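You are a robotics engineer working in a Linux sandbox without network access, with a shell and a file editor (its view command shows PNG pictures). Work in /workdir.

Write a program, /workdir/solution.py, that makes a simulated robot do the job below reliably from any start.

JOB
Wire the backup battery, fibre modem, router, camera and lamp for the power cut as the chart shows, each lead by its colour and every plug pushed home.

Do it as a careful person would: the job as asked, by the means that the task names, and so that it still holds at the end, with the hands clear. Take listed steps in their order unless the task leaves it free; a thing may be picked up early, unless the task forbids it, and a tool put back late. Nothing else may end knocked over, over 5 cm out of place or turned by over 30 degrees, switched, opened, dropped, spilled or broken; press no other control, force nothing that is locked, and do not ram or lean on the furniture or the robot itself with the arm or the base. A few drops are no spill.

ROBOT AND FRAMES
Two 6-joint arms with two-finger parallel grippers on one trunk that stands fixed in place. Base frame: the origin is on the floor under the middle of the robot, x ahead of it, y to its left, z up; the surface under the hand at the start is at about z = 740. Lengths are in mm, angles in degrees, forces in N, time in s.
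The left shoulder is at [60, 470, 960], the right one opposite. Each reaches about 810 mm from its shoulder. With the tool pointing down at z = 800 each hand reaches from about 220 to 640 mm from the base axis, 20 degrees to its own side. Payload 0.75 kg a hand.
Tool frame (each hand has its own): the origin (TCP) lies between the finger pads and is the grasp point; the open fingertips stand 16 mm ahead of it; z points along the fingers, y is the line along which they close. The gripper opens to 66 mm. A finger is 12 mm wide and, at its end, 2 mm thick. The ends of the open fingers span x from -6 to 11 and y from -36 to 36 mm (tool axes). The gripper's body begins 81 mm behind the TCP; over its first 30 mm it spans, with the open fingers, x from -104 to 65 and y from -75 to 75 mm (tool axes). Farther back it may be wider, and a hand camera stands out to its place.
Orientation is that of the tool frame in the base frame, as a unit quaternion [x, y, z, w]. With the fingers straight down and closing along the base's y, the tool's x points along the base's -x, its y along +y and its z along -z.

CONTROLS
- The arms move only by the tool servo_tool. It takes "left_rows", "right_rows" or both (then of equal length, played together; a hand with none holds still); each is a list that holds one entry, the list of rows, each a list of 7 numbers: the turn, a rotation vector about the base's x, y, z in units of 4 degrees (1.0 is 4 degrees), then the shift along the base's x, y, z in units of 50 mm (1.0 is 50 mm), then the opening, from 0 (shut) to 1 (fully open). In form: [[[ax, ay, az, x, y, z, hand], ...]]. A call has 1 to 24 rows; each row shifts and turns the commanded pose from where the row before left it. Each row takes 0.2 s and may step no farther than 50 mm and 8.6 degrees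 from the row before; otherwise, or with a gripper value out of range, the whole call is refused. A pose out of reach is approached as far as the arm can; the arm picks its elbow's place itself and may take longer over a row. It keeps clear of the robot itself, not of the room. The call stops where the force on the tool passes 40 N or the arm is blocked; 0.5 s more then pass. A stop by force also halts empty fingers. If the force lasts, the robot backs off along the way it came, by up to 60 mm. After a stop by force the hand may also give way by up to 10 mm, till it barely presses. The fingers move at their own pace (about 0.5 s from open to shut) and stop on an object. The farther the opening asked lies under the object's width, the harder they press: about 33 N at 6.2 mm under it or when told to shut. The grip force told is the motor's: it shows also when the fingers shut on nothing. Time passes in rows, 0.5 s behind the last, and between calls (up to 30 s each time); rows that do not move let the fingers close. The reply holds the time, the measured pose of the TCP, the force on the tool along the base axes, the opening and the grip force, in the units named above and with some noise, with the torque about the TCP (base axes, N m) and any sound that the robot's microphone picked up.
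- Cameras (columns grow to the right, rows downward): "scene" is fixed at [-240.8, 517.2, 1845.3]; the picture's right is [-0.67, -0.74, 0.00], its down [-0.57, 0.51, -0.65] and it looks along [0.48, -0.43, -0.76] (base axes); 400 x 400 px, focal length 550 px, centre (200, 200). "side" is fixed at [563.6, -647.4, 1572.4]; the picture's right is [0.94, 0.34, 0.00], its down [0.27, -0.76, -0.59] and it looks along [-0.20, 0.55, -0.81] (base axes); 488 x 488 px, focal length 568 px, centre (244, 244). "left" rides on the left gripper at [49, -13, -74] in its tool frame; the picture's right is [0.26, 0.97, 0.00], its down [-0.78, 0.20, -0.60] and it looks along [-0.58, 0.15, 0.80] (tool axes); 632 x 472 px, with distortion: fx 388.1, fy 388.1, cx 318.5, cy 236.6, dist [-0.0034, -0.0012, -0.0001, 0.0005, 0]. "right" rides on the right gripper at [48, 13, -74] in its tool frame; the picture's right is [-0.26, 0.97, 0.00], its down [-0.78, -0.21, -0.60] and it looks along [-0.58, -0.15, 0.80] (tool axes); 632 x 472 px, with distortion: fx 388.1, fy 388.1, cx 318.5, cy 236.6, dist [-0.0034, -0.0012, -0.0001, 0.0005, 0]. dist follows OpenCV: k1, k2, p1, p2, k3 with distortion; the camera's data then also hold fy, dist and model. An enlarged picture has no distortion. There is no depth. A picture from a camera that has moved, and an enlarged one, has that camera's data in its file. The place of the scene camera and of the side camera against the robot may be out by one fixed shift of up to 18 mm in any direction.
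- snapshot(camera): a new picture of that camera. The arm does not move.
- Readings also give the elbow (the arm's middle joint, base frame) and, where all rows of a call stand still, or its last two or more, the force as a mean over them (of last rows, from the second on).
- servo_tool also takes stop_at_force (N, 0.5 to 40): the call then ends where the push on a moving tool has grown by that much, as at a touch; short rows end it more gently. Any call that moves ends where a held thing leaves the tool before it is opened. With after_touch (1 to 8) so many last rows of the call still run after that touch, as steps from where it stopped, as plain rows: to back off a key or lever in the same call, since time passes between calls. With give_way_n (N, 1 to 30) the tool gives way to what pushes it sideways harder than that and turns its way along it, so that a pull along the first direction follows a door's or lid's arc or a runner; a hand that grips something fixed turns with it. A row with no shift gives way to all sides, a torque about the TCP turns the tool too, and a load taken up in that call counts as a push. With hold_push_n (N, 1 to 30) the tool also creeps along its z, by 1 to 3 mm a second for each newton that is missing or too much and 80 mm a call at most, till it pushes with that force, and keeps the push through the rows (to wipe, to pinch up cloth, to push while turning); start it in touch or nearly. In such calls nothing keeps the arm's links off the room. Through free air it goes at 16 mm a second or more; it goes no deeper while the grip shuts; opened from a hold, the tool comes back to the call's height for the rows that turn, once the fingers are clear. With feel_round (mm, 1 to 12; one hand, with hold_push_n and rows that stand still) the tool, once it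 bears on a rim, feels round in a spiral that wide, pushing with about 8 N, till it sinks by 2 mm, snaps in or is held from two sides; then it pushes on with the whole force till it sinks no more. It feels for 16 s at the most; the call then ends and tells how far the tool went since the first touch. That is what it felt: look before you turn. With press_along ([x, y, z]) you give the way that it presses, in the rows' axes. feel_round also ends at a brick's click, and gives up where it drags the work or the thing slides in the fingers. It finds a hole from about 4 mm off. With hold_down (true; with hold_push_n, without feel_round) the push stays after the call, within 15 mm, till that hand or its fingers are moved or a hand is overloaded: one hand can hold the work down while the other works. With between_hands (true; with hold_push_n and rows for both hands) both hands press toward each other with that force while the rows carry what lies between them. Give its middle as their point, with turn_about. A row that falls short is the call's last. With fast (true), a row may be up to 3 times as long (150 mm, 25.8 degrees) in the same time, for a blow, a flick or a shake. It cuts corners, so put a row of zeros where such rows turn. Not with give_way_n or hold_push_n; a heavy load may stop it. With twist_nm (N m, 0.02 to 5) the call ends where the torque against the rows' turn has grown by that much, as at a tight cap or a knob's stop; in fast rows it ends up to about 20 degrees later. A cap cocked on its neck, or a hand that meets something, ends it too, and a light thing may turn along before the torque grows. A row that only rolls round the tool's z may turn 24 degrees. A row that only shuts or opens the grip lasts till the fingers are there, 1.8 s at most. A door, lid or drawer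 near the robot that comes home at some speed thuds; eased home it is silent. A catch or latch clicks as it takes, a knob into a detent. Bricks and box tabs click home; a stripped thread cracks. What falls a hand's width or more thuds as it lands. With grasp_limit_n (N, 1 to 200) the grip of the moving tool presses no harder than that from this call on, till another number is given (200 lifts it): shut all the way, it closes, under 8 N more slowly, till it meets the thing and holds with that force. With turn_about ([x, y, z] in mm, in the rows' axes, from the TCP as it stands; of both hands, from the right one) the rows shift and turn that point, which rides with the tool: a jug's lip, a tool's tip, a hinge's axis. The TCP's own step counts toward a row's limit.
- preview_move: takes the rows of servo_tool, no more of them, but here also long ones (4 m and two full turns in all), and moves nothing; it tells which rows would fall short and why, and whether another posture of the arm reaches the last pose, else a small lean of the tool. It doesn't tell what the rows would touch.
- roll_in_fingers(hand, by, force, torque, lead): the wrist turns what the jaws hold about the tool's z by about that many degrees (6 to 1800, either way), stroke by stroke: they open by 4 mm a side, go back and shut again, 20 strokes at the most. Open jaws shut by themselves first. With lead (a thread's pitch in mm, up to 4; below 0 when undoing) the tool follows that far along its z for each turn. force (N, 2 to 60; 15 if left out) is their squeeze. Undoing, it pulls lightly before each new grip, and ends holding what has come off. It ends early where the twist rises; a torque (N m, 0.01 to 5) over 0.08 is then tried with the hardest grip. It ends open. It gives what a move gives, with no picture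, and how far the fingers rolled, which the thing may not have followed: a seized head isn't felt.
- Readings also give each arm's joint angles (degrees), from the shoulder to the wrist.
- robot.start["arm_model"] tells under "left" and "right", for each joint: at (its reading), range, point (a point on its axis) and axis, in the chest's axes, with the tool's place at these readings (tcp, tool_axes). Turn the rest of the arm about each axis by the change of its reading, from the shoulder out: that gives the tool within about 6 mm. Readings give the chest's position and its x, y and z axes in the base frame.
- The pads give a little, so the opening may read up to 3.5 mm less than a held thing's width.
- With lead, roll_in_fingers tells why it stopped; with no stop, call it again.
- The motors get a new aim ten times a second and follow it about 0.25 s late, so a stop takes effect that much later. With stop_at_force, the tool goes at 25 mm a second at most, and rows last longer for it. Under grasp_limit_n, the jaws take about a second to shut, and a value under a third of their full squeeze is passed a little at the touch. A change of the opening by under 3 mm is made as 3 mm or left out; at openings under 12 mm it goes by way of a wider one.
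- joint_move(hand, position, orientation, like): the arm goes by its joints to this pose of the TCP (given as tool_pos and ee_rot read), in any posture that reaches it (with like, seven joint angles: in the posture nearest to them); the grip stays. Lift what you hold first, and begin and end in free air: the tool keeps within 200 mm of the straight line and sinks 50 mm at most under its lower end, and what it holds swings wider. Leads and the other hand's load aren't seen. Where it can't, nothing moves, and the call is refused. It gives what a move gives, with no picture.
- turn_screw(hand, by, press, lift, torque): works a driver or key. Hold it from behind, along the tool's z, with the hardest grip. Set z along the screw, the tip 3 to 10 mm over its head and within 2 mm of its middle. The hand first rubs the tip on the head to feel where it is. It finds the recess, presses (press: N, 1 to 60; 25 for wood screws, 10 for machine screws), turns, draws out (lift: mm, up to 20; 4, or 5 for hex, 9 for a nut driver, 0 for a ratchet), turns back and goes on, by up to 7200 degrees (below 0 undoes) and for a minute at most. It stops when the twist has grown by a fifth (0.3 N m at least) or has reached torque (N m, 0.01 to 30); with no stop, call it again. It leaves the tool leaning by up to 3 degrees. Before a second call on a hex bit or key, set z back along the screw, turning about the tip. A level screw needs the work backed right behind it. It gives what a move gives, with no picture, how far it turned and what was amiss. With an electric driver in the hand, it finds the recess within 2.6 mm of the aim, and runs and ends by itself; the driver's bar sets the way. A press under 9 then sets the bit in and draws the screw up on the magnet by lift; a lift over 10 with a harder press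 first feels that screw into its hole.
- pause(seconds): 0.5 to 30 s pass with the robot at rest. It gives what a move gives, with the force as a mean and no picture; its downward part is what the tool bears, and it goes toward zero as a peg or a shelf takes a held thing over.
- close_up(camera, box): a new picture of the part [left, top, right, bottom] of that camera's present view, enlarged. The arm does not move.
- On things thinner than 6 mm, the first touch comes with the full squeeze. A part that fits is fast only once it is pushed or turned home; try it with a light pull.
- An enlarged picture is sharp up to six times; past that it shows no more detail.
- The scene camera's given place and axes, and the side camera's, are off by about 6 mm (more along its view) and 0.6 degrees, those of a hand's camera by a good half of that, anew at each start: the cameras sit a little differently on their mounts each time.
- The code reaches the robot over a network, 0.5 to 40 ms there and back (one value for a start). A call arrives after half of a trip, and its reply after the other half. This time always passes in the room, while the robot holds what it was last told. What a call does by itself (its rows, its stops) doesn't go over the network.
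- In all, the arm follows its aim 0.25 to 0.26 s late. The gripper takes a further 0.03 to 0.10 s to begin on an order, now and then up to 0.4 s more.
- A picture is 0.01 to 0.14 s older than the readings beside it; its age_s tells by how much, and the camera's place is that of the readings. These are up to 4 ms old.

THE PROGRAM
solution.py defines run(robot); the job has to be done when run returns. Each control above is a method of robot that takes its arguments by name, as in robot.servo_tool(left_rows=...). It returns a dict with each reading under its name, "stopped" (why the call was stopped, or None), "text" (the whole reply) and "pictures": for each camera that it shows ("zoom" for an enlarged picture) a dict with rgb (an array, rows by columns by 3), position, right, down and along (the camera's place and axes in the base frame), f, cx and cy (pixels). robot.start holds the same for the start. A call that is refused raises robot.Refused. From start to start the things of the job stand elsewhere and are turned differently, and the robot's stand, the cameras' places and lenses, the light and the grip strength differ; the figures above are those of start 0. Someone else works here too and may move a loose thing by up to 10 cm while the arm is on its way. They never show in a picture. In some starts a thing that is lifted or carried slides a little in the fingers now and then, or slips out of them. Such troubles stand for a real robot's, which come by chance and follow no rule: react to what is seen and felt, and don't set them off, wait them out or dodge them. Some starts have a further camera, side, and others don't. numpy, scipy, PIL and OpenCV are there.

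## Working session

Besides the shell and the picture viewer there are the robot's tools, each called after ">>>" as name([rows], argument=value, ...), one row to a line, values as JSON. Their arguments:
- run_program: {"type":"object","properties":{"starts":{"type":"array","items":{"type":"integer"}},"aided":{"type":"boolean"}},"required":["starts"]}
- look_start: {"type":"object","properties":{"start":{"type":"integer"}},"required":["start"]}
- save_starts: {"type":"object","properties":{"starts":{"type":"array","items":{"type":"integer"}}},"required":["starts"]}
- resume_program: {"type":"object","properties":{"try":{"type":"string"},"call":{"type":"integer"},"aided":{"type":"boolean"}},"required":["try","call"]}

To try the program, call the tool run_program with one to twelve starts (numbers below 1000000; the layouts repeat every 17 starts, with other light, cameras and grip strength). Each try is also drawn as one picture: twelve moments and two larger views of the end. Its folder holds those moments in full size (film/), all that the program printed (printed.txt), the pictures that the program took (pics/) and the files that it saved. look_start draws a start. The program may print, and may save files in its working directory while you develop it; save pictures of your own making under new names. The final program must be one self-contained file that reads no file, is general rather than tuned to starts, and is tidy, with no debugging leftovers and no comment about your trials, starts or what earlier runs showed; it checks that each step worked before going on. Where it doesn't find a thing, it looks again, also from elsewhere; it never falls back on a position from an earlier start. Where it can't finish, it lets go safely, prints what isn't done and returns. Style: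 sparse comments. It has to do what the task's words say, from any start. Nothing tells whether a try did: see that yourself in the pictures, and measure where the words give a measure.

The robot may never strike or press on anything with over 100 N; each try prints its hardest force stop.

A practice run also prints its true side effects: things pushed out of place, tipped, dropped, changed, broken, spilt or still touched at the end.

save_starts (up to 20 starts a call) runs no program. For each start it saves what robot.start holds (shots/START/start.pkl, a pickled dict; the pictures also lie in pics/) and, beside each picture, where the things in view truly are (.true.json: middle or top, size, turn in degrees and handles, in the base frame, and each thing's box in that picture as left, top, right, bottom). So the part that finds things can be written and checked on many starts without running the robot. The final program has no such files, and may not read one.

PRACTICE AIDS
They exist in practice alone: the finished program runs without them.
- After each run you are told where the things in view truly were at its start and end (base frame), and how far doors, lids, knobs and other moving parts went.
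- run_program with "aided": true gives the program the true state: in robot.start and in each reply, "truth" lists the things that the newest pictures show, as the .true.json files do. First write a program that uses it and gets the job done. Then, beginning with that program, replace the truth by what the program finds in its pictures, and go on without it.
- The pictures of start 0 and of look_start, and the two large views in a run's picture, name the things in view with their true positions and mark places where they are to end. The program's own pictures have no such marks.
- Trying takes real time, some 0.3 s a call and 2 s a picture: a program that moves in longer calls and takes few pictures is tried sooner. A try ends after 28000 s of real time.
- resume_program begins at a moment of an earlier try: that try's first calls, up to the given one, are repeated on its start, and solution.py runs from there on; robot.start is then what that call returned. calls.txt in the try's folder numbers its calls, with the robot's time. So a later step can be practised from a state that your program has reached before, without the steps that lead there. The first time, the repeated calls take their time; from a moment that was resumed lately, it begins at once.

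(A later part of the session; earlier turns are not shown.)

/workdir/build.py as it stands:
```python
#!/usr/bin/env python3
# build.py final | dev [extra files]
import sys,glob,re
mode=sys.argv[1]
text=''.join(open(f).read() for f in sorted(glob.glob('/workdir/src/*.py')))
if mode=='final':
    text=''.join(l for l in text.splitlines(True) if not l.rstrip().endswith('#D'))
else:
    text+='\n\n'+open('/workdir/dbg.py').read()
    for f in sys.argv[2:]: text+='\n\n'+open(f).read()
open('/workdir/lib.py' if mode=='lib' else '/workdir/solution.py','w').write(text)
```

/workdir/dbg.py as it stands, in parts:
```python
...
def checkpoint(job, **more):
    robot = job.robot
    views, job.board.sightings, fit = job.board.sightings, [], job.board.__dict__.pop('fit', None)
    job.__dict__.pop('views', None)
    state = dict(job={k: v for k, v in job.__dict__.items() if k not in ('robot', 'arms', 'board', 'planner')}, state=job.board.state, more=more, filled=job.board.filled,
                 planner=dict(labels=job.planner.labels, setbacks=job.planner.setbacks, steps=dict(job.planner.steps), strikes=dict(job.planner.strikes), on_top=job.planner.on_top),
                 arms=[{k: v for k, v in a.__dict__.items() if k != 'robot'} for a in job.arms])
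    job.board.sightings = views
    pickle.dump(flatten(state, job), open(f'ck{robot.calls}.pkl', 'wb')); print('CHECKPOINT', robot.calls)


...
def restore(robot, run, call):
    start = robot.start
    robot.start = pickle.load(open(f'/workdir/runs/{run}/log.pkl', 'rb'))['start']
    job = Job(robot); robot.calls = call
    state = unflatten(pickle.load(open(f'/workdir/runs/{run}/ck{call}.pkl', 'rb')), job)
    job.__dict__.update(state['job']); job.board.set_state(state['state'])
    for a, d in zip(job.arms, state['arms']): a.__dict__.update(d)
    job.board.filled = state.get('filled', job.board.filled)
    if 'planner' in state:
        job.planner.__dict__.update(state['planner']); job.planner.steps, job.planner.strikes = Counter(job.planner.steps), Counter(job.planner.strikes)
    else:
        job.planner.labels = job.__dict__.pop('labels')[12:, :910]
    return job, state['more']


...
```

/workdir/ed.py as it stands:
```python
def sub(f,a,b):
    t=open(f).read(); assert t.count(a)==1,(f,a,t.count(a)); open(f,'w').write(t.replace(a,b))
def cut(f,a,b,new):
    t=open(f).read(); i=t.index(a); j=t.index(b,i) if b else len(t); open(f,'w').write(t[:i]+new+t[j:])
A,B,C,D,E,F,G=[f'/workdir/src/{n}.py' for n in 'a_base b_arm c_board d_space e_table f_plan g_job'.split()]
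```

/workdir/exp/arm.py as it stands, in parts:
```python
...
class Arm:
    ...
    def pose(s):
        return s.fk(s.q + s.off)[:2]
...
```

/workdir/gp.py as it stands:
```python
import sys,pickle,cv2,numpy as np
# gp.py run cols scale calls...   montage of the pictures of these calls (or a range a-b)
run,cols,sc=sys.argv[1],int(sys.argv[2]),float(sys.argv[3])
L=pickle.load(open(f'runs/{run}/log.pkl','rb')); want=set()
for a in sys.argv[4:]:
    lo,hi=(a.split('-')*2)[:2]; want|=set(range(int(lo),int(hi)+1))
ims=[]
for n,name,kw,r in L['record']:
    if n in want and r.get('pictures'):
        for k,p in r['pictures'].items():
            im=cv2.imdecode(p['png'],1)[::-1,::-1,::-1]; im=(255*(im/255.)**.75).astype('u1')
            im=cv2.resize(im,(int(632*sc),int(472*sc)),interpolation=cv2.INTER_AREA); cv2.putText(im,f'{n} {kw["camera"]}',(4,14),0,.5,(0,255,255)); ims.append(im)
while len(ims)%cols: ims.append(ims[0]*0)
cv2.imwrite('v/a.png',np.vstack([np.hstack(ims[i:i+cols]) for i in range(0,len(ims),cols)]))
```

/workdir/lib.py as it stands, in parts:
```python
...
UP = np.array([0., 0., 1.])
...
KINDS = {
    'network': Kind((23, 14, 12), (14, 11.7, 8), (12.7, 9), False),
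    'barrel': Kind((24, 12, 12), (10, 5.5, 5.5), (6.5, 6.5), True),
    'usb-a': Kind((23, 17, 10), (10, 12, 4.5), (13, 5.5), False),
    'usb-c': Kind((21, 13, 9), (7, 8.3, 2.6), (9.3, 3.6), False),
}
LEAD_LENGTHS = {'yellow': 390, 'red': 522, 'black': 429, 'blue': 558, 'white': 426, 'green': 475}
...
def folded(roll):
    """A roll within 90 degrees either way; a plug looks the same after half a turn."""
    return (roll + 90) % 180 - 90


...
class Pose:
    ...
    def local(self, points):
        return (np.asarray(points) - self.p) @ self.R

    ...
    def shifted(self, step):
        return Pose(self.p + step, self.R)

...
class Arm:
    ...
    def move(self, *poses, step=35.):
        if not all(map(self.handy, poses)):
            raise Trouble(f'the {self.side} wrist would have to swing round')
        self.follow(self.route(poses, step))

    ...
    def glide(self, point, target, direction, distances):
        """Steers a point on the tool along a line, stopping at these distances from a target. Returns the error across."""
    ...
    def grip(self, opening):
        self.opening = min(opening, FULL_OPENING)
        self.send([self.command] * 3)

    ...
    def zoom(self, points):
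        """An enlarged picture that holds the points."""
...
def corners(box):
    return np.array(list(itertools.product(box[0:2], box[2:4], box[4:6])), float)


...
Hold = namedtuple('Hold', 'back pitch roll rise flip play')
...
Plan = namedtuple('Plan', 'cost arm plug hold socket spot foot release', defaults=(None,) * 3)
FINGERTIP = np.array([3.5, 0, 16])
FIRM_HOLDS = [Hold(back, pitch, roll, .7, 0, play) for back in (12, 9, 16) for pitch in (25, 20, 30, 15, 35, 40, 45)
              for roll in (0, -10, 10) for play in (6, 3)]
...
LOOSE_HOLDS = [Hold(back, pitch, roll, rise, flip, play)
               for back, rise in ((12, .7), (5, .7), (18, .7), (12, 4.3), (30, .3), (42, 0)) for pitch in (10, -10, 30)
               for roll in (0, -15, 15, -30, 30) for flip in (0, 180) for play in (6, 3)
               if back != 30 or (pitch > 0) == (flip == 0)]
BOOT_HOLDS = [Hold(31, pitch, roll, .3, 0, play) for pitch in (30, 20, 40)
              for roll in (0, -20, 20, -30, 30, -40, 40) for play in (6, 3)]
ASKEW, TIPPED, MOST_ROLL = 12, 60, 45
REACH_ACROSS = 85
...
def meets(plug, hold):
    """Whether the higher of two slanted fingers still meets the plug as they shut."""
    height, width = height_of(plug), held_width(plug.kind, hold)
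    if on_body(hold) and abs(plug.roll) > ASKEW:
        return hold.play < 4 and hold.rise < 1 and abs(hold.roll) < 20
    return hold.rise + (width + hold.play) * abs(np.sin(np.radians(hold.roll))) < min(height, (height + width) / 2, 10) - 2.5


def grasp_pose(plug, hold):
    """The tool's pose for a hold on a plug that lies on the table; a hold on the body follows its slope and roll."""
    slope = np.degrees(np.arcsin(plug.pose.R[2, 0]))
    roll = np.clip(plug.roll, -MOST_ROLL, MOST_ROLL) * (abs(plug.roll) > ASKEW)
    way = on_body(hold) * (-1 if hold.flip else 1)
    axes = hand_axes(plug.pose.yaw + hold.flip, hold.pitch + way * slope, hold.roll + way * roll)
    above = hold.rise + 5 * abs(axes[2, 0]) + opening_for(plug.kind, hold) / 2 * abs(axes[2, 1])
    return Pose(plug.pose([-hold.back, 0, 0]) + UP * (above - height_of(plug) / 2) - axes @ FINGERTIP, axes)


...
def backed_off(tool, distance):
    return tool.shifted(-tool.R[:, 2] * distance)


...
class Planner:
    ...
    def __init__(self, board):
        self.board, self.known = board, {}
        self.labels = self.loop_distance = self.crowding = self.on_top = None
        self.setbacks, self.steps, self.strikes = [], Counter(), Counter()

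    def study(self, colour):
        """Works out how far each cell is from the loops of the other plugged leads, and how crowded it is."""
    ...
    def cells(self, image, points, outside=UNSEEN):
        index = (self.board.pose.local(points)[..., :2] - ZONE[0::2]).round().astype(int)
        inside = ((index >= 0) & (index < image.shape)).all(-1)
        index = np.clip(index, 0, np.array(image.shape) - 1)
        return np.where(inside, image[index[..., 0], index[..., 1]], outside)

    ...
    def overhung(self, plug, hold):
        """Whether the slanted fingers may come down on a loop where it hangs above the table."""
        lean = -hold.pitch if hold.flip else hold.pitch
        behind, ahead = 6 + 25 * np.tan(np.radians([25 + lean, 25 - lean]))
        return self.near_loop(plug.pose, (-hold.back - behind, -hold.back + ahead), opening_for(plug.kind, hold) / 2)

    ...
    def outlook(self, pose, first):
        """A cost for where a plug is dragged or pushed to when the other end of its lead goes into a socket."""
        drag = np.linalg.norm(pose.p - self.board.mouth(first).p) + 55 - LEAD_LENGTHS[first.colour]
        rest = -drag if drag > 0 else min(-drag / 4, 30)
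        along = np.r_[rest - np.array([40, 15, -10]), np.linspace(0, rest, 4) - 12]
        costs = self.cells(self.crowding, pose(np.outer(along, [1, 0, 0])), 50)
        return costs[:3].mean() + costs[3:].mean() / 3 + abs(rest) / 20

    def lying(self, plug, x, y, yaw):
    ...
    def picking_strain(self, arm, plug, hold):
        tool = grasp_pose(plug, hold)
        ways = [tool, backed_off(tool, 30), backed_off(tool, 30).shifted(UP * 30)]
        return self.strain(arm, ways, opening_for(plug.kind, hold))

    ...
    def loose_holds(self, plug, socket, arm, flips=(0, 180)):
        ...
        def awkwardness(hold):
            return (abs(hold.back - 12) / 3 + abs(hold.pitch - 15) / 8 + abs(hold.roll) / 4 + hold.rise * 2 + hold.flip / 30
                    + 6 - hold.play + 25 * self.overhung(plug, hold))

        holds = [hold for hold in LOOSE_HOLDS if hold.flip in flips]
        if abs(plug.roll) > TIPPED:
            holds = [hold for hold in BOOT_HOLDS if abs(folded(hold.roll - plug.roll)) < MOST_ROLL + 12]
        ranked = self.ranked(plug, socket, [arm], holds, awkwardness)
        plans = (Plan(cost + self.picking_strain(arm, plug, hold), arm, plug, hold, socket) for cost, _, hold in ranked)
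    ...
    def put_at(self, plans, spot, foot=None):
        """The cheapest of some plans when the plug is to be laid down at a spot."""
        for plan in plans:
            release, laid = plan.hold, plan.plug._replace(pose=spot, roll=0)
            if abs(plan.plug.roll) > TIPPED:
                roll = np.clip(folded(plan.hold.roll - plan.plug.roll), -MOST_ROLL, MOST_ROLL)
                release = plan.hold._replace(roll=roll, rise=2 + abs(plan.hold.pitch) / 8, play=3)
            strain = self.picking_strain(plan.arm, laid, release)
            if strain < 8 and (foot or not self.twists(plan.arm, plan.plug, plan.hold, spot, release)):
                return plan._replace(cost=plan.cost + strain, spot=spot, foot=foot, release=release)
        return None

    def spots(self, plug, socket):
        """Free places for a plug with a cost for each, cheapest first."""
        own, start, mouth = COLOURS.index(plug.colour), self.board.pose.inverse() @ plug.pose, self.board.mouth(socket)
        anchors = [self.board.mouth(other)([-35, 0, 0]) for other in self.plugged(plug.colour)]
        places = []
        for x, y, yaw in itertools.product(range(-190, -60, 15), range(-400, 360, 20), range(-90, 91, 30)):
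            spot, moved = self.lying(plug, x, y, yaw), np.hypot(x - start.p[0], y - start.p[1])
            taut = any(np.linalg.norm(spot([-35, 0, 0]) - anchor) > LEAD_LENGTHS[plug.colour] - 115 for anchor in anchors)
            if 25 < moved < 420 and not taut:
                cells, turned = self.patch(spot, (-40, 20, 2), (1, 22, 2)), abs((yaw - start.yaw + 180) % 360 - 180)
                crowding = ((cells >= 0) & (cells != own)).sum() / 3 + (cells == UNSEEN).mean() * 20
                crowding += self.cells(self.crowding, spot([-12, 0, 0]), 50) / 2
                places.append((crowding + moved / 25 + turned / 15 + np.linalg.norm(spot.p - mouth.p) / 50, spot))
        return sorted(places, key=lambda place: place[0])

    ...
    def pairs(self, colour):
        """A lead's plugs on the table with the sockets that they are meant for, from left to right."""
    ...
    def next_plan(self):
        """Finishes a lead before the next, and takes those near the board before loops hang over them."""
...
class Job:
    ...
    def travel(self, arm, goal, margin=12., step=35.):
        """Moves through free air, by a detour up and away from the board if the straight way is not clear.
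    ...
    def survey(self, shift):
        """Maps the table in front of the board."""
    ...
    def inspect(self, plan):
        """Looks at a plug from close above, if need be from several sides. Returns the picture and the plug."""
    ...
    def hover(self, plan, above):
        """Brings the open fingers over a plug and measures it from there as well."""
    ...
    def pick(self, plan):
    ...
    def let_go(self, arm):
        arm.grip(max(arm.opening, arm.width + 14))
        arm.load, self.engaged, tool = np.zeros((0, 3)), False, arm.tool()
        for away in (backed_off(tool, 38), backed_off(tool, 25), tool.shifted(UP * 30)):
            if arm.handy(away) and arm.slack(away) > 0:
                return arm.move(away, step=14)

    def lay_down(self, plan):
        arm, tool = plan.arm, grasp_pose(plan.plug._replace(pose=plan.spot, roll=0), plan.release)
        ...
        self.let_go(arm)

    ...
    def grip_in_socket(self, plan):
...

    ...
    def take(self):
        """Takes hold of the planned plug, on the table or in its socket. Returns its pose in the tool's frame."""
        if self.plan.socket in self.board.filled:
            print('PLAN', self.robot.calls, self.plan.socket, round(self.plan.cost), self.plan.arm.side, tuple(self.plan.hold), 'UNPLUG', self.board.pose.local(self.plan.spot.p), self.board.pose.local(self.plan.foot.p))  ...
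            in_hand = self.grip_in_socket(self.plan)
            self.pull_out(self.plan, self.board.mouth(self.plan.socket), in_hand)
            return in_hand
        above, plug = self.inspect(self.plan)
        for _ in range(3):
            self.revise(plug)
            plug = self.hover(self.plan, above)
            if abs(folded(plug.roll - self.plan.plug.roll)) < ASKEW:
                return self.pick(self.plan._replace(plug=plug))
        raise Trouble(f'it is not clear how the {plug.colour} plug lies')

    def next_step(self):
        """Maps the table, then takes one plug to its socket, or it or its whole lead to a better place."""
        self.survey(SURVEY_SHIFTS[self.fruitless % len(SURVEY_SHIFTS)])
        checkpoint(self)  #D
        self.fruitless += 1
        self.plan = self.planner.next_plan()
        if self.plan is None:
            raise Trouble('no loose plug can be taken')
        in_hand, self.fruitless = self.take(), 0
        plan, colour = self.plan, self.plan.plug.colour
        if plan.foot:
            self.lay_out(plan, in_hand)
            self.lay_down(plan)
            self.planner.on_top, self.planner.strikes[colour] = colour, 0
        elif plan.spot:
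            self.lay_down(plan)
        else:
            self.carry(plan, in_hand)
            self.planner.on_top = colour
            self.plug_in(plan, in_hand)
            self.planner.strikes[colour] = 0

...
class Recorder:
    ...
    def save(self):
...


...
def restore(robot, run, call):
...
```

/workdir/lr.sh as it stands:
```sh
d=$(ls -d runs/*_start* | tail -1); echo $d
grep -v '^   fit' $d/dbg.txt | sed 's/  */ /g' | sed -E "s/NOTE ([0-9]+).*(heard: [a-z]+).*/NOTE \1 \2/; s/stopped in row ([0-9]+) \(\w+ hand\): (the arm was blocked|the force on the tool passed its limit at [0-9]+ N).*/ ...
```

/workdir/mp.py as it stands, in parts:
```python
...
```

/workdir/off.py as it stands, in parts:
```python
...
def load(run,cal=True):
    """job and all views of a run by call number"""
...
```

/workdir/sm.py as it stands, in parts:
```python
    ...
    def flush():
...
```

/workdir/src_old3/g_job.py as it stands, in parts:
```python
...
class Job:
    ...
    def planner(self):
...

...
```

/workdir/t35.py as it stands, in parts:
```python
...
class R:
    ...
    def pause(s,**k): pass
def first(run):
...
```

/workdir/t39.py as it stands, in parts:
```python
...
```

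```bash
cd /workdir && cat > e3.py <<'E'
from ed import *
sub(F,"""BOOT_HOLDS = [Hold(31, pitch, roll, .3, 0, play) for pitch in (30, 20, 40)
              for roll in (0, -20, 20, -30, 30, -40, 40) for play in (6, 3)]
""","")
sub(F,"""def grasp_pose(plug, hold):
""","""def righting(plug, hold):
    \"\"\"The roll of the hand at which a tipped plug that it holds by the boot would be flat.\"\"\"
    return folded(hold.roll + (plug.roll if hold.flip else -plug.roll))


def grasp_pose(plug, hold):
""")
sub(F,"""            return (abs(hold.back - 12) / 3 + abs(hold.pitch - 15) / 8 + abs(hold.roll) / 4 + hold.rise * 2 + hold.flip / 30
                    + 6 - hold.play + 25 * self.overhung(plug, hold))

        holds = [hold for hold in LOOSE_HOLDS if hold.flip in flips]
        if abs(plug.roll) > TIPPED:
            holds = [hold for hold in BOOT_HOLDS if abs(folded(hold.roll - plug.roll)) < MOST_ROLL + 12]
""","""            return (abs(hold.back - 12) / 3 + abs(hold.pitch - 15) / 8 + abs(hold.roll) / 4 + hold.rise * 2 + hold.flip / 30
                    + 6 - hold.play + 25 * self.overhung(plug, hold) + tipped * max(0, abs(righting(plug, hold)) - MOST_ROLL) / 2)

        tipped = abs(plug.roll) > TIPPED
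        holds = [hold for hold in LOOSE_HOLDS if hold.flip in flips and (hold.back == BOOT or not tipped)]
""")
sub(F,"""                roll = np.clip(folded(plan.hold.roll - plan.plug.roll), -MOST_ROLL, MOST_ROLL)
""","""                roll = np.clip(righting(plan.plug, plan.hold), -MOST_ROLL, MOST_ROLL)
""")
sub(F,"""FIRM_HOLDS = [""","""BOOT = 30
FIRM_HOLDS = [""")
sub(F,"(12, 4.3), (30, .3), (42, 0))","(12, 4.3), (BOOT, .3), (42, 0))")
sub(F,"if back != 30 or","if back != BOOT or")
sub(F,"""        self.setbacks, self.steps, self.strikes = [], Counter(), Counter()
""","""        self.setbacks, self.steps, self.strikes, self.undone = [], Counter(), Counter(), Counter()
""")
sub(F,"""        \"\"\"A cost for where a plug is dragged or pushed to when the other end of its lead goes into a socket.\"\"\"
""","""        \"\"\"A cost for where a plug is dragged or pushed to when the other end of its lead goes into a socket.
        A slack lead bends, and may tip the plug.\"\"\"
""")
sub(F,"""        return costs[:3].mean() + costs[3:].mean() / 3 + abs(rest) / 20
""","""        tipping = 0 if KINDS[first.kind].round else max(0, -drag - 80) / 6
        return costs[:3].mean() + costs[3:].mean() / 3 + abs(rest) / 20 + tipping + 30 * self.undone[first]
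""")
sub(G,"""            in_hand = self.grip_in_socket(self.plan)
""","""            self.planner.undone[self.plan.socket] += 1
            in_hand = self.grip_in_socket(self.plan)
""")
E
PYTHONPATH=/workdir python3 e3.py && ./build.py lib && timeout 500 python3 t39.py 067_start79:264,309,519,1638 067_start89:405 ; cat exp/cont.py exp/at.py; grep -n "^CHECKPOINT" runs/067_start89/dbg.txt | head -12 | tr '\n' ' '
```

```text
79:264 t6 white c44 r BAC 30,10,-15,0.3,0,6 spot [-110.  166.] 90 foot [-110. -260.]
79:309 t1 white c32 r BAC 12,25,0,0.7,0,6
79:519 t1 white c25 r BAC 16,20,0,0.7,0,6
79:1638 t1 white c22 r BAC 12,25,0,0.7,0,6
def run(robot):
    import traceback
    global CALL_CAP
    def clock_of(run, call):
        return float([l for l in open(f'/workdir/runs/{run}/calls.txt') if l.split()[0] == str(call)][0].split()[1])
    RUN, CALL, more = min(CASES, key=lambda c: abs(clock_of(c[0], c[1]) - robot.start['clock']))
    robot = Recorder(robot); sys.stdout = open('dbg.txt', 'w', buffering=1); t = time.time()
    CALL_CAP = CALL + more
    print('resumed', RUN, CALL)
    try:
        job, _ = restore(robot, RUN, CALL)
        for a in job.arms: a.__dict__.setdefault('heard_pop', False)
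        job.wire(); job.finish()
    except Exception: print(traceback.format_exc()[-300:])
    finally: print('time', time.time() - t, robot.calls); robot.save(); sys.stdout.flush()
CASES = [('033_start57', 354, 520), ('033_start55', 795, 560), ('033_start61', 927, 500)]
5:CHECKPOINT 81 23:CHECKPOINT 128 42:CHECKPOINT 152 58:CHECKPOINT 193 71:CHECKPOINT 212 85:CHECKPOINT 251 102:CHECKPOINT 297 115:CHECKPOINT 317 126:CHECKPOINT 353 138:CHECKPOINT 372 150:CHECKPOINT 409 162:CHECKPOINT 427 Traceback (most recent call last):
  File "/workdir/t39.py", line 9, in <module>
    job,_=restore(R(),run,int(c)); pl=job.planner; B=job.board.pose
          ~~~~~~~^^^^^^^^^^^^^^^^
  File "/workdir/lib.py", line 1884, in restore
    state = unflatten(pickle.load(open(f'/workdir/runs/{run}/ck{call}.pkl', 'rb')), job)
                                  ~~~~^^^^^^^^^^^^^^^^^^^^^^^^^^^^^^^^^^^^^^^^^^^
FileNotFoundError: [Errno 2] No such file or directory: '/workdir/runs/067_start89/ck405.pkl'
```

```bash
cd /workdir && sed -i 's/except Exception: print/except (Exception, KeyboardInterrupt): print/' exp/cont.py && sed -i 's/on_top=job.planner.on_top),/on_top=job.planner.on_top, undone=dict(job.planner.undone)),/; s/job.planner.steps, job.planner.strikes = Counter(job.planner.steps), Counter(job.planner.strikes)/job.planner.steps, job.planner.strikes, job.planner.undone = Counter(job.planner.steps), Counter(job.planner.strikes), Counter(job.planner.undone)/' dbg.py && grep -n "^CHECKPOINT" runs/067_start89/dbg.txt | sed -n 12,15p | tr '\n' ' '; echo "CASES = [('067_start79', 381, 260), ('067_start89', 463, 200), ('067_start79', 1694, 260)]" > exp/at.py && ./build.py dev exp/cont.py exp/at.py
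```

```text
162:CHECKPOINT 427 176:CHECKPOINT 463 183:CHECKPOINT 481 190:CHECKPOINT 499 
```

>>> resume_program(try="067_start79", call=381)

```text
start 79: the program ran to its end; ended at 1114 s after 260 calls; force stops 1, the hardest at 51 N; side effects: none; picture: runs/068_start79/film.png
truly, at the start (base frame, mm): yellow lead middle [390.0, -30.0, 744.0]; yellow plug middle [392.0, 154.0, 746.0], turned -5.0 degrees; yellow plug middle [425.0, -210.0, 747.0], turned -160.0 degrees; white lead middle [403.0, -324.0, 743.0]; white plug middle [407.0, -122.0, 745.0], turned 1.0 degrees; white plug middle [396.0, -523.0, 744.0], turned 179.0 degrees; black lead middle [309.0, -91.0, 746.0]; black plug middle [345.0, 105.0, 746.0], turned -19.0 degrees; black plug middle [329.0, -291.0, 746.0], turned -168.0 degrees; green lead middle [305.0, -269.0, 743.0]; green plug middle [349.0, -47.0, 745.0], turned -14.0 degrees; green plug middle [267.0, -490.0, 744.0], turned 173.0 degrees; red lead middle [306.0, -36.0, 743.0]; red plug middle [261.0, 209.0, 746.0], turned 11.0 degrees; red plug middle [362.0, -278.0, 746.0], turned -169.0 degrees; blue lead middle [293.0, -126.0, 744.0]
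truly, at the end (base frame, mm): yellow lead middle [334.0, 130.0, 767.0]; yellow plug middle [429.0, 61.0, 780.0], turned -90.0 degrees; yellow plug middle [429.0, 198.0, 780.0], turned -90.0 degrees; white lead middle [266.0, -271.0, 748.0]; white plug middle [275.0, -98.0, 750.0], turned -33.0 degrees; white plug middle [347.0, -427.0, 750.0], turned -125.0 degrees; black lead middle [307.0, -91.0, 744.0]; black plug middle [338.0, 107.0, 746.0], turned -21.0 degrees; black plug middle [318.0, -293.0, 746.0], turned -173.0 degrees; green lead middle [304.0, -272.0, 743.0]; green plug middle [348.0, -50.0, 745.0], turned -13.0 degrees; green plug middle [266.0, -493.0, 744.0], turned 173.0 degrees; red lead middle [303.0, -36.0, 743.0]; red plug middle [261.0, 209.0, 746.0], turned 10.0 degrees; red plug middle [331.0, -282.0, 746.0], turned 178.0 degrees; blue lead middle [293.0, -126.0, 744.0]
```

```bash
cd /workdir; sh lr.sh | grep -v 'push\|settled\|dangle' | sed -E "s/Socket\(device='([A-Z]+)', label='[^']*', y=-?[0-9]+, kind='[a-z-]+', colour='([a-z]+)'\)/\1 \2/" | head -70
```

```text
runs/068_start79
resumed 067_start79 381
CHECKPOINT 396
 lead white 0 [(0.97, 'usb-c', -103.0, -308.0, -114)]
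PLAN 399 CAMERA white 40 right (30, -10, -30, 0.3, 180, 6) [ -85. -280. 4.5]
 ROLL -89 45
 at grasp [-0.94 -0.73 -1.46] [ 0.23 -0.9 0.49]
 grip 4.9 6
 plug at [-104.89 -307.68 7.64] in hand [35.26 -0. 19.34]
 NOTE 415 733.4 stopped in row 14 (right hand): the held thing left the tool; the commanded pose is now the measured one ['stopped in row 14 (right ha
TROUBLE 415 the right arm was held up: stopped in row 14 (right hand): the held thing left the tool; the commanded pose is now the measured one
 resync [-0.84 -1.82 2.55 2.02 -2.39 -1.31] [ 0. -0.25 -0.91 0. 0.36 -0.05] [-0. 0.85 0.01 -0. -0.36 0.05]
CHECKPOINT 434
 lead white 1 [(0.9, 'usb-c', -90.0, -319.0, -102)]
PLAN 437 CAMERA white 54 right (30, 10, 15, 0.3, 0, 6) [ -85. -240. 4.5]
 ROLL -89 -45
 at grasp [ 0.44 1.29 -1.47] [ 0.18 -0.68 -0.11]
 grip 4.9 6
 plug at [ -91.61 -319.34 7.71] in hand [-28.49 0. 16.46]
CHECKPOINT 472
 lead white 2 [(0.87, 'usb-c', -73.0, -277.0, -42)]
PLAN 475 CAMERA white 40 right (30, 30, 0, 0.3, 0, 6) [ -70. -240. 4.5]
 ROLL 85 -45
 at grasp [ 0.04 0.85 -1.71] [ 0.01 -0.5 -0.24]
 NOTE 486 849.0 row 1 the force on the tool passed its limit at 51 N
TROUBLE 486 the right arm was held up: row 1 the force on the tool passed its limit at 51 N
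 resync [-0.17 -0.79 -0.59 0.3 0.26 -0.47] [-0.02 -0.68 -0.6 0.03 -0.23 0.02] [ 0.02 1.28 -0.3 -0.03 0.23 -0.02]
CHECKPOINT 505
 lead white 3 [(0.9, 'usb-c', -75.0, -281.0, -42)]
PLAN 508 CAMERA white 52 right (30, 30, 0, 0.3, 0, 6) [ -70. -240. 4.5]
 ROLL 84 -45
 at grasp [ 0.37 0.4 -1.4 ] [-0.4 0.3 -0.08]
 grip 4.9 6
 plug at [ -75.18 -281.92 8.06] in hand [-24.83 0. 27.7 ]
CHECKPOINT 542
 lead white 4 [(0.85, 'usb-c', -66.0, -271.0, -36)]
PLAN 542 BACKUP white 20 right (12, 25, 0, 0.7, 0, 6) UNPLUG [-170. 86. 5.] [-130. -340
 at grasp [-0.09 0.17 -0.72] [ 0.08 -0.24 -0.01]
 grip 16.0 17
 NOTE 558 heard: pop
 share 0.0
 share 0.018518518518518517
 share 0.0
 gap None BACKUP USB A None
CHECKPOINT 599
 lead white 0 [(0.91, 'usb-a', -163.0, 59.0, 60), (0.74, 'usb-c', -142.0, -314.0, -42)]
PLAN 602 CAMERA white 111 right (30, 30, -15, 0.3, 0, 3) [ -85. -300. 4.5]
 ROLL 66 -45
 at grasp [ 0.37 -1.09 -1.36] [-0.62 0.48 0.03]
 grip 2.3 6
 plug at [-142.28 -311.49 10.93] in hand [-23.65 -0. 28.8 ]
CHECKPOINT 637
 lead white 1 [(0.87, 'usb-a', -158.0, 55.0, 60), (0.88, 'usb-c', -78.0, -289.0, -18)]
PLAN 640 CAMERA white 23 right (12, 20, 0, 0.7, 0, 3) None
 ROLL 49 None
 276, in send
 reply = self.robot.servo_tool(**{self.side + '_rows': [rows.round(9).tolist()]})
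 File "solution.py", line 1813, in call
 if self.calls > CALL_CAP: raise KeyboardInterrupt('call cap')
 ^^^^^^^^^^^^^^^^^^^^^^^^^^^^^^^^^^^
KeyboardInterrupt: call cap

time 472.3018283843994 642
```

```bash
cd /workdir && python3 mp.py 2 0.8 068_start79:0,1,2,3,4,5,6 067_start89:0,2,4 && cp v/a.png v/b.png && python3 - <<'E'
import cv2,glob,numpy as np
fs=sorted(glob.glob('/workdir/runs/068_start79/film/*.png'))
ims=[cv2.imread(f) for f in fs]; print([ (f[-12:],i.shape) for f,i in zip(fs,ims)])
E
```

```text
[('lm/00_0s.png', (400, 640, 3)), ('m/01_41s.png', (400, 640, 3)), ('m/02_84s.png', (400, 640, 3)), ('/03_133s.png', (400, 640, 3)), ('/04_198s.png', (400, 640, 3)), ('/05_278s.png', (400, 640, 3)), ('/06_385s.png', (400, 640, 3)), ('/07_531s.png', (400, 640, 3)), ('/08_730s.png', (400, 640, 3)), ('/09_857s.png', (400, 640, 3)), ('10_1004s.png', (400, 640, 3)), ('11_1114s.png', (400, 640, 3))]
```

View /workdir/v/b.png

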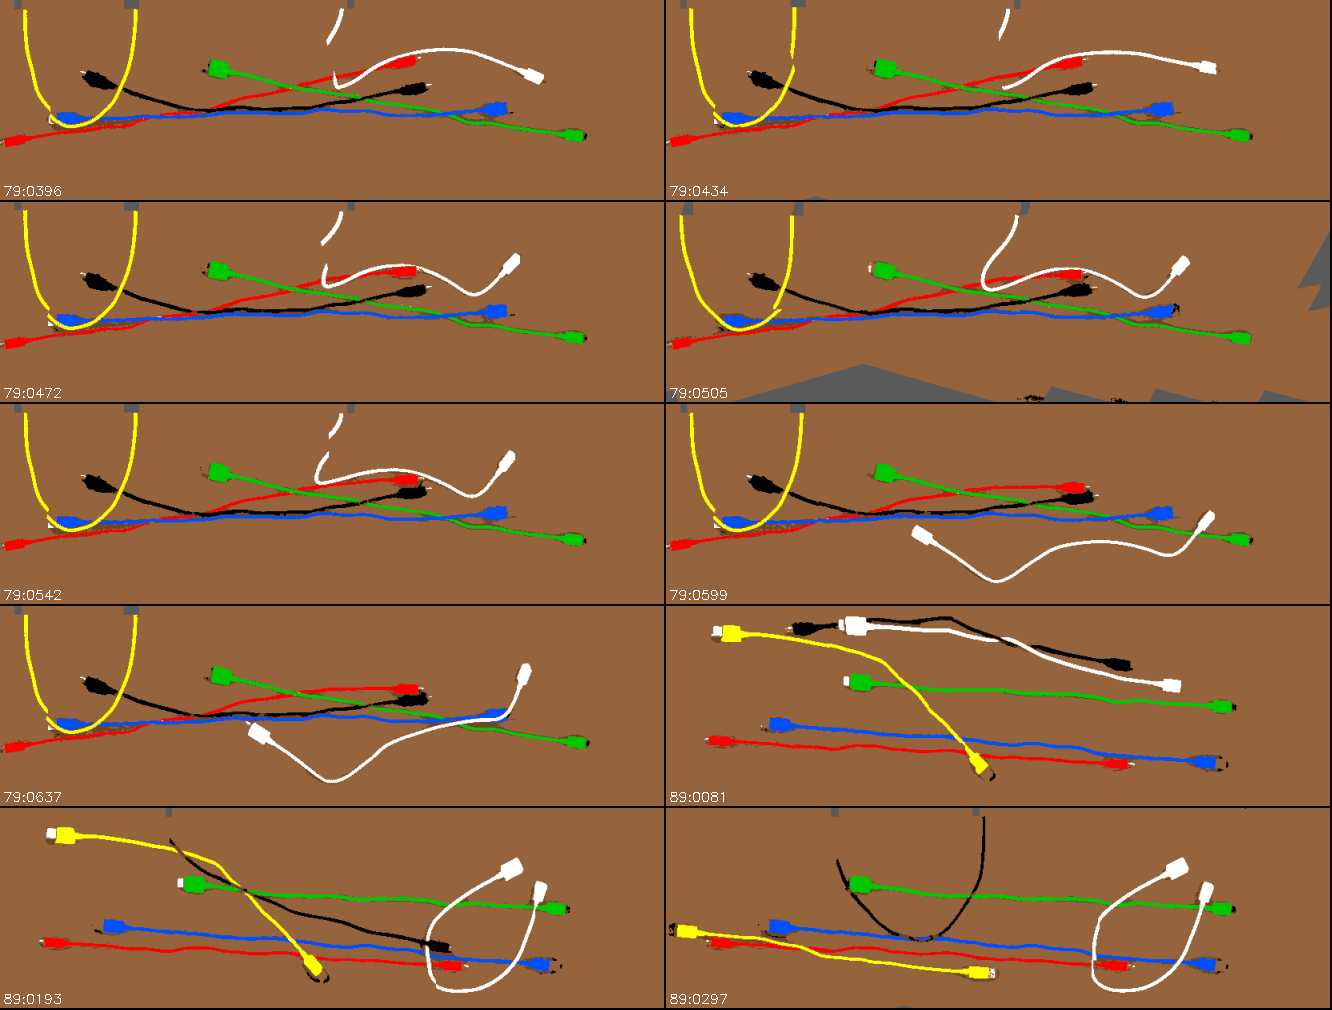

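```bash
cd /workdir && cat > exp/roll.py <<'E'
def run(robot):
    import traceback
    robot = Recorder(robot); sys.stdout = open('dbg.txt', 'w', buffering=1); t = time.time()
    try:
        job, _ = restore(robot, '067_start79', 381)
        pl = job.planner
        job.plan = pl.next_plan()
        above, plug = job.inspect(job.plan)
        for way in (1, -1):
            print('PLUG', job.board.pose.local(plug.pose.p), plug.pose.yaw, plug.roll, plug.score)
            pl.study('white'); arm = job.plan.arm; socket = job.plan.socket
            holds = [h for h in LOOSE_HOLDS if h.back == BOOT and meets(plug, h) and np.sign(righting(plug, h)) * (-1 if h.flip else 1) == way]
            plans = sorted((Plan(pl.picking_strain(arm, plug, h) + abs(righting(plug, h)) / 2 + h.flip / 10, arm, plug, h, socket) for h in holds), key=lambda p: p.cost)
            plans = [p for p in plans if p.cost < np.inf]
            print([(round(p.cost), tuple(p.hold)) for p in plans])
            spots = [s for c, s in pl.spots(plug, socket) if job.board.pose.local(s.p)[1] < -290]
            plan = next(filter(None, (pl.put_at(plans[:3], s) for s in spots)), None)
            if plan is None: print('none'); continue
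            print('PLAN', robot.calls, tuple(plan.hold), tuple(plan.release), job.board.pose.local(plan.spot.p), plan.spot.yaw)
            job.plan = plan
            seen = job.hover(plan, above)
            in_hand = job.pick(plan._replace(plug=seen))
            def shot(): return arm.zoom((arm.tool() @ in_hand)(corners((-45, 15, -20, 20, -15, 15))))
            shot()
            tool = grasp_pose(plan.plug._replace(pose=plan.spot, roll=0), plan.release)
            job.travel(arm, backed_off(tool, 30).shifted(UP * 30), step=25); shot()
            arm.move(backed_off(tool, 21), step=15)
            arm.glide(FINGERTIP, tool(FINGERTIP), tool.R[:, 2], (13, 7, 3, .5)); shot()
            arm.grip(20); shot(); robot.pause(seconds=3); shot()
            job.let_go(arm)
            job.survey((0, 0))
            job.plan = job.plan._replace(plug=pl.pairs('white')[0][0])
            above, plug = job.inspect(job.plan)
        print('PLUG', job.board.pose.local(plug.pose.p), plug.pose.yaw, plug.roll, plug.score)
    except (Exception, KeyboardInterrupt): print(traceback.format_exc()[-600:])
    finally: print('time', time.time() - t, robot.calls); robot.save(); sys.stdout.flush()
E
./build.py dev exp/roll.py
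```

```text
(no output)
```

>>> resume_program(try="067_start79", call=381)

```text
start 79: the program ran to its end; ended at 753 s after 50 calls; force stops 0; side effects: none; picture: runs/069_start79/film.png
truly, at the start (base frame, mm): yellow lead middle [390.0, -30.0, 744.0]; yellow plug middle [392.0, 154.0, 746.0], turned -5.0 degrees; yellow plug middle [425.0, -210.0, 747.0], turned -160.0 degrees; white lead middle [403.0, -324.0, 743.0]; white plug middle [407.0, -122.0, 745.0], turned 1.0 degrees; white plug middle [396.0, -523.0, 744.0], turned 179.0 degrees; black lead middle [309.0, -91.0, 746.0]; black plug middle [345.0, 105.0, 746.0], turned -19.0 degrees; black plug middle [329.0, -291.0, 746.0], turned -168.0 degrees; green lead middle [305.0, -269.0, 743.0]; green plug middle [349.0, -47.0, 745.0], turned -14.0 degrees; green plug middle [267.0, -490.0, 744.0], turned 173.0 degrees; red lead middle [306.0, -36.0, 743.0]; red plug middle [261.0, 209.0, 746.0], turned 11.0 degrees; red plug middle [362.0, -278.0, 746.0], turned -169.0 degrees; blue lead middle [293.0, -126.0, 744.0]
truly, at the end (base frame, mm): yellow lead middle [334.0, 130.0, 767.0]; yellow plug middle [429.0, 61.0, 780.0], turned -90.0 degrees; yellow plug middle [429.0, 198.0, 780.0], turned -90.0 degrees; white lead middle [308.0, -322.0, 759.0]; white plug middle [427.0, -209.0, 780.0], turned -88.0 degrees; white plug middle [299.0, -461.0, 746.0], turned 120.0 degrees; black lead middle [308.0, -91.0, 745.0]; black plug middle [338.0, 107.0, 746.0], turned -21.0 degrees; black plug middle [325.0, -292.0, 746.0], turned -169.0 degrees; green lead middle [305.0, -269.0, 743.0]; green plug middle [349.0, -47.0, 745.0], turned -13.0 degrees; green plug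 middle [267.0, -490.0, 744.0], turned 173.0 degrees; red lead middle [306.0, -36.0, 743.0]; red plug middle [261.0, 209.0, 746.0], turned 10.0 degrees; red plug middle [358.0, -279.0, 746.0], turned -168.0 degrees; blue lead middle [293.0, -126.0, 744.0]
```

```bash
cd /workdir; sh lr.sh | head -40; d=$(ls -d runs/*_start* | tail -1 | xargs basename); python3 - <<E
import pickle
L=pickle.load(open('runs/$d/log.pkl','rb'))
print(' '.join(str(c) for c,n,kw,r in L['record'] if n=='close_up'))
E
```

```text
runs/069_start79
 lead white 0 [(0.95, 'usb-c', -103.0, -307.0, -114)]
PLUG [-105.14 -307.64 6.78] -114.35571132975174 -89.20253315445075 0.8571428571428571
[(45, (30, 10, 0, 0.3, 0, 6)), (45, (30, 10, 0, 0.3, 0, 3)), (63, (30, -10, 0, 0.3, 180, 6)), (63, (30, -10, 0, 0.3, 180, 3))]
PLAN 384 (30, 10, 0, 0.3, 0, 6) (30, 10, np.float64(45.0), 3.25, 0, 3) [-145. -300. 4.5] 59.73839580078068
 at grasp [-0.48 -1.37 -0.19] [0.29 0.25 0.74]
 grip 5.1 6
 plug at [-105.29 -307.34 7.89] in hand [-26.85 0. 15.31]
PLUG [-129.23 -311.06 4.94] 29.967897230099894 -2.1260436806524012 0.8962264150943396
[]
none
PLUG [-129.23 -311.06 4.94] 29.967897230099894 -2.1260436806524012 0.8962264150943396
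time 88.95937085151672 431
384 386 396 400 406 408 410 431
```

```bash
cd /workdir && python3 gp.py 069_start79 4 .5 384 386 396 400 406 408 410 431; python3 - <<'E'
import cv2,glob,numpy as np
a=cv2.imread('/workdir/v/a.png'); m=cv2.imread(sorted(glob.glob('/workdir/runs/069_start79/map*.png'))[-1])[:250]
m=cv2.copyMakeBorder(m,0,0,0,a.shape[1]-m.shape[1],0); cv2.imwrite('/workdir/v/a.png',np.vstack([a,m]))
E
```

```text
(no output)
```

View /workdir/v/a.png

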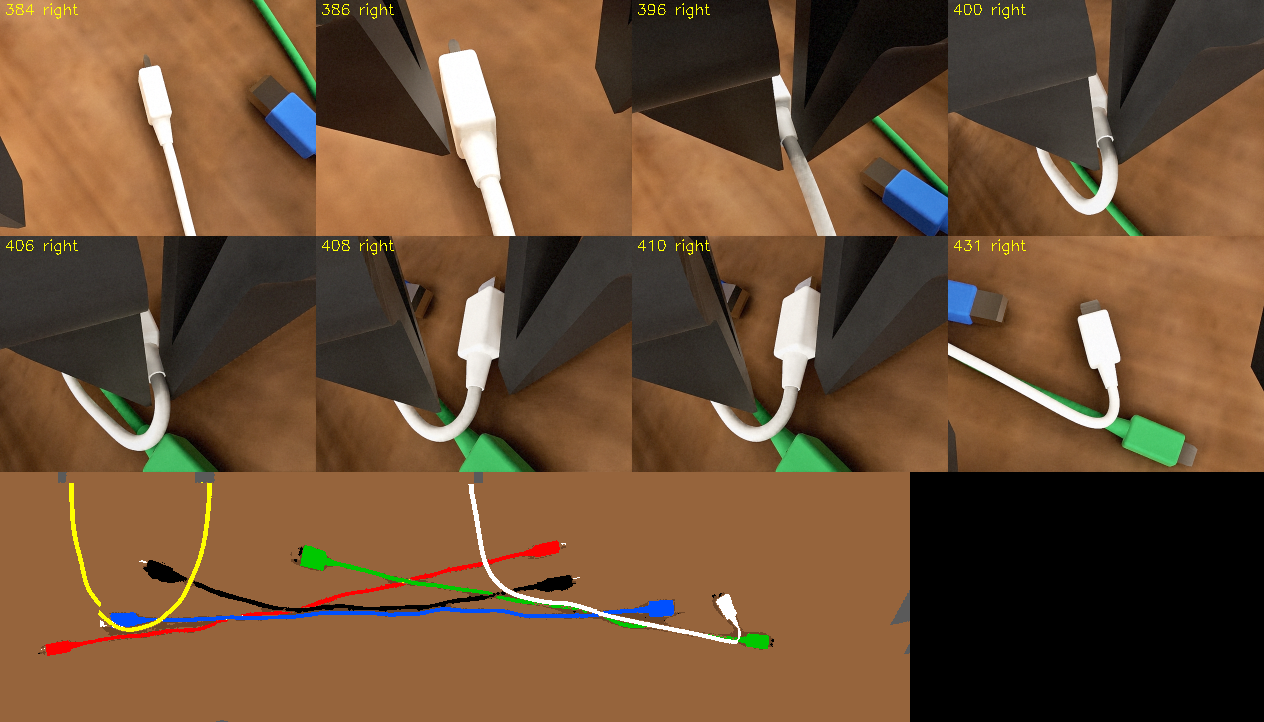

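```bash
cd /workdir && cat > e4.py <<'E'
from ed import *
sub(F,"""def grasp_pose(plug, hold):
""","""def way_rolled(hold, roll):
    \"\"\"Which way a held plug turns about its own axis as the hand goes to a roll.\"\"\"
    return np.sign(roll - hold.roll) * (-1 if hold.flip else 1)


def grasp_pose(plug, hold):
""")
sub(F,"""            return (abs(hold.back - 12) / 3 + abs(hold.pitch - 15) / 8 + abs(hold.roll) / 4 + hold.rise * 2 + hold.flip / 30
                    + 6 - hold.play + 25 * self.overhung(plug, hold) + tipped * max(0, abs(righting(plug, hold)) - MOST_ROLL) / 2)
""","""            roll = righting(plug, hold)
            return (abs(hold.back - 12) / 3 + abs(hold.pitch - 15) / 8 + abs(hold.roll) / 4 + hold.rise * 2 + hold.flip / 30
                    + 6 - hold.play + 25 * self.overhung(plug, hold)
                    + tipped * (max(0, abs(roll) - MOST_ROLL) / 2 + 20 * (way_rolled(hold, roll) == self.last_roll)))
""")
sub(F,"self.crowding = self.on_top = None","self.crowding = self.on_top = self.last_roll = None")
sub(F,"""        \"\"\"Free places for a plug with a cost for each, cheapest first.\"\"\"
""","""        \"\"\"Free places for a plug with a cost for each, cheapest first. A tipped plug's lead is best drawn straight.\"\"\"
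""")
sub(F,"""            taut = any(np.linalg.norm(spot([-35, 0, 0]) - anchor) > LEAD_LENGTHS[plug.colour] - 115 for anchor in anchors)
            if 25 < moved < 420 and not taut:
""","""            spare = sum(LEAD_LENGTHS[plug.colour] - 115 - np.linalg.norm(spot([-35, 0, 0]) - anchor) for anchor in anchors)
            if 25 < moved < 420 and spare >= 0:
""")
sub(F,"""                crowding += self.cells(self.crowding, spot([-12, 0, 0]), 50) / 2
""","""                crowding += self.cells(self.crowding, spot([-12, 0, 0]), 50) / 2 + (abs(plug.roll) > TIPPED) * spare / 6
""")
sub(G,"""        elif plan.spot:
            self.lay_down(plan)
""","""        elif plan.spot:
            self.lay_down(plan)
            self.planner.last_roll = way_rolled(plan.hold, plan.release.roll)
""")
E
PYTHONPATH=/workdir python3 e4.py && echo "CASES = [('067_start79', 381, 220), ('067_start89', 463, 160)]" > exp/at.py && ./build.py dev exp/cont.py exp/at.py && cat > lr2.sh <<'E'
sh lr.sh | grep -v 'push\|settled\|dangle\|share\|at grasp\|plug at\|socket\|CHECKP' | sed -E "s/Socket\(device='([A-Z]+)', label='[^']*', y=-?[0-9]+, kind='[a-z-]+', colour='([a-z]+)'\)/\1 \2/" | head -${1:-60}
E
```

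```text
(no output)
```

>>> resume_program(try="067_start79", call=381)

```text
start 79: the program ran to its end; ended at 1081 s after 220 calls; force stops 0; side effects: none; picture: runs/070_start79/film.png
truly, at the start (base frame, mm): yellow lead middle [390.0, -30.0, 744.0]; yellow plug middle [392.0, 154.0, 746.0], turned -5.0 degrees; yellow plug middle [425.0, -210.0, 747.0], turned -160.0 degrees; white lead middle [403.0, -324.0, 743.0]; white plug middle [407.0, -122.0, 745.0], turned 1.0 degrees; white plug middle [396.0, -523.0, 744.0], turned 179.0 degrees; black lead middle [309.0, -91.0, 746.0]; black plug middle [345.0, 105.0, 746.0], turned -19.0 degrees; black plug middle [329.0, -291.0, 746.0], turned -168.0 degrees; green lead middle [305.0, -269.0, 743.0]; green plug middle [349.0, -47.0, 745.0], turned -14.0 degrees; green plug middle [267.0, -490.0, 744.0], turned 173.0 degrees; red lead middle [306.0, -36.0, 743.0]; red plug middle [261.0, 209.0, 746.0], turned 11.0 degrees; red plug middle [362.0, -278.0, 746.0], turned -169.0 degrees; blue lead middle [293.0, -126.0, 744.0]
truly, at the end (base frame, mm): yellow lead middle [334.0, 130.0, 767.0]; yellow plug middle [429.0, 61.0, 780.0], turned -90.0 degrees; yellow plug middle [429.0, 198.0, 780.0], turned -90.0 degrees; white lead middle [289.0, -274.0, 756.0]; white plug middle [274.0, -111.0, 748.0], turned -33.0 degrees; white plug middle [427.0, -383.0, 781.0], turned -91.0 degrees; black lead middle [304.0, -94.0, 744.0]; black plug middle [333.0, 107.0, 746.0], turned -12.0 degrees; black plug middle [307.0, -295.0, 746.0], turned -168.0 degrees; green lead middle [303.0, -269.0, 744.0]; green plug middle [349.0, -47.0, 745.0], turned -13.0 degrees; green plug middle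 [267.0, -490.0, 744.0], turned 173.0 degrees; red lead middle [306.0, -36.0, 743.0]; red plug middle [261.0, 209.0, 746.0], turned 10.0 degrees; red plug middle [358.0, -279.0, 746.0], turned -168.0 degrees; blue lead middle [288.0, -126.0, 744.0]
```

```bash
cd /workdir; sh lr2.sh
```

```text
runs/070_start79
resumed 067_start79 381
 lead white 0 [(0.95, 'usb-c', -103.0, -307.0, -114)]
PLAN 399 CAMERA white 47 right (30, -10, -30, 0.3, 180, 6) [-115. -380. 4.5]
 ROLL -89 45
 grip 4.8 6
 lead white 1 [(0.74, 'usb-c', -145.0, -377.0, -102)]
TROUBLE 442 there is no room to take the white plug
 lead white 2 [(0.61, 'usb-c', -146.0, -379.0, -102)]
TROUBLE 461 there is no room to take the white plug
 lead white 3 [(0.95, 'usb-c', -144.0, -377.0, -102)]
TROUBLE 480 there is no room to take the white plug
 lead white 4 [(0.7, 'usb-c', -145.0, -377.0, -102)]
PLAN 496 BACKUP white 20 right (12, 25, 0, 0.7, 0, 6) UNPLUG [-170. 86. 5.] [-130. -340
 grip 16.0 17
 NOTE 512 heard: pop
 gap None BACKUP USB A None
 lead white 0 [(0.91, 'usb-a', -167.0, 80.0, 78), (0.92, 'usb-c', -134.0, -329.0, -84)]
PLAN 556 CAMERA white 18 right (12, 20, 0, 0.7, 0, 6) None
 grip 12.0 13
 held 0.83 [ 0.46 -0.45 0.38] [0.31 1.14 0.21]
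 NOTE 590 heard: snap
 gap -0.34785592149912886 CAMERA 5V 0
 276, in send
 reply = self.robot.servo_tool(**{self.side + '_rows': [rows.round(9).tolist()]})
 File "solution.py", line 1821, in call
 if self.calls > CALL_CAP: raise KeyboardInterrupt('call cap')
 ^^^^^^^^^^^^^^^^^^^^^^^^^^^^^^^^^^^
KeyboardInterrupt: call cap

time 406.6296274662018 602
```

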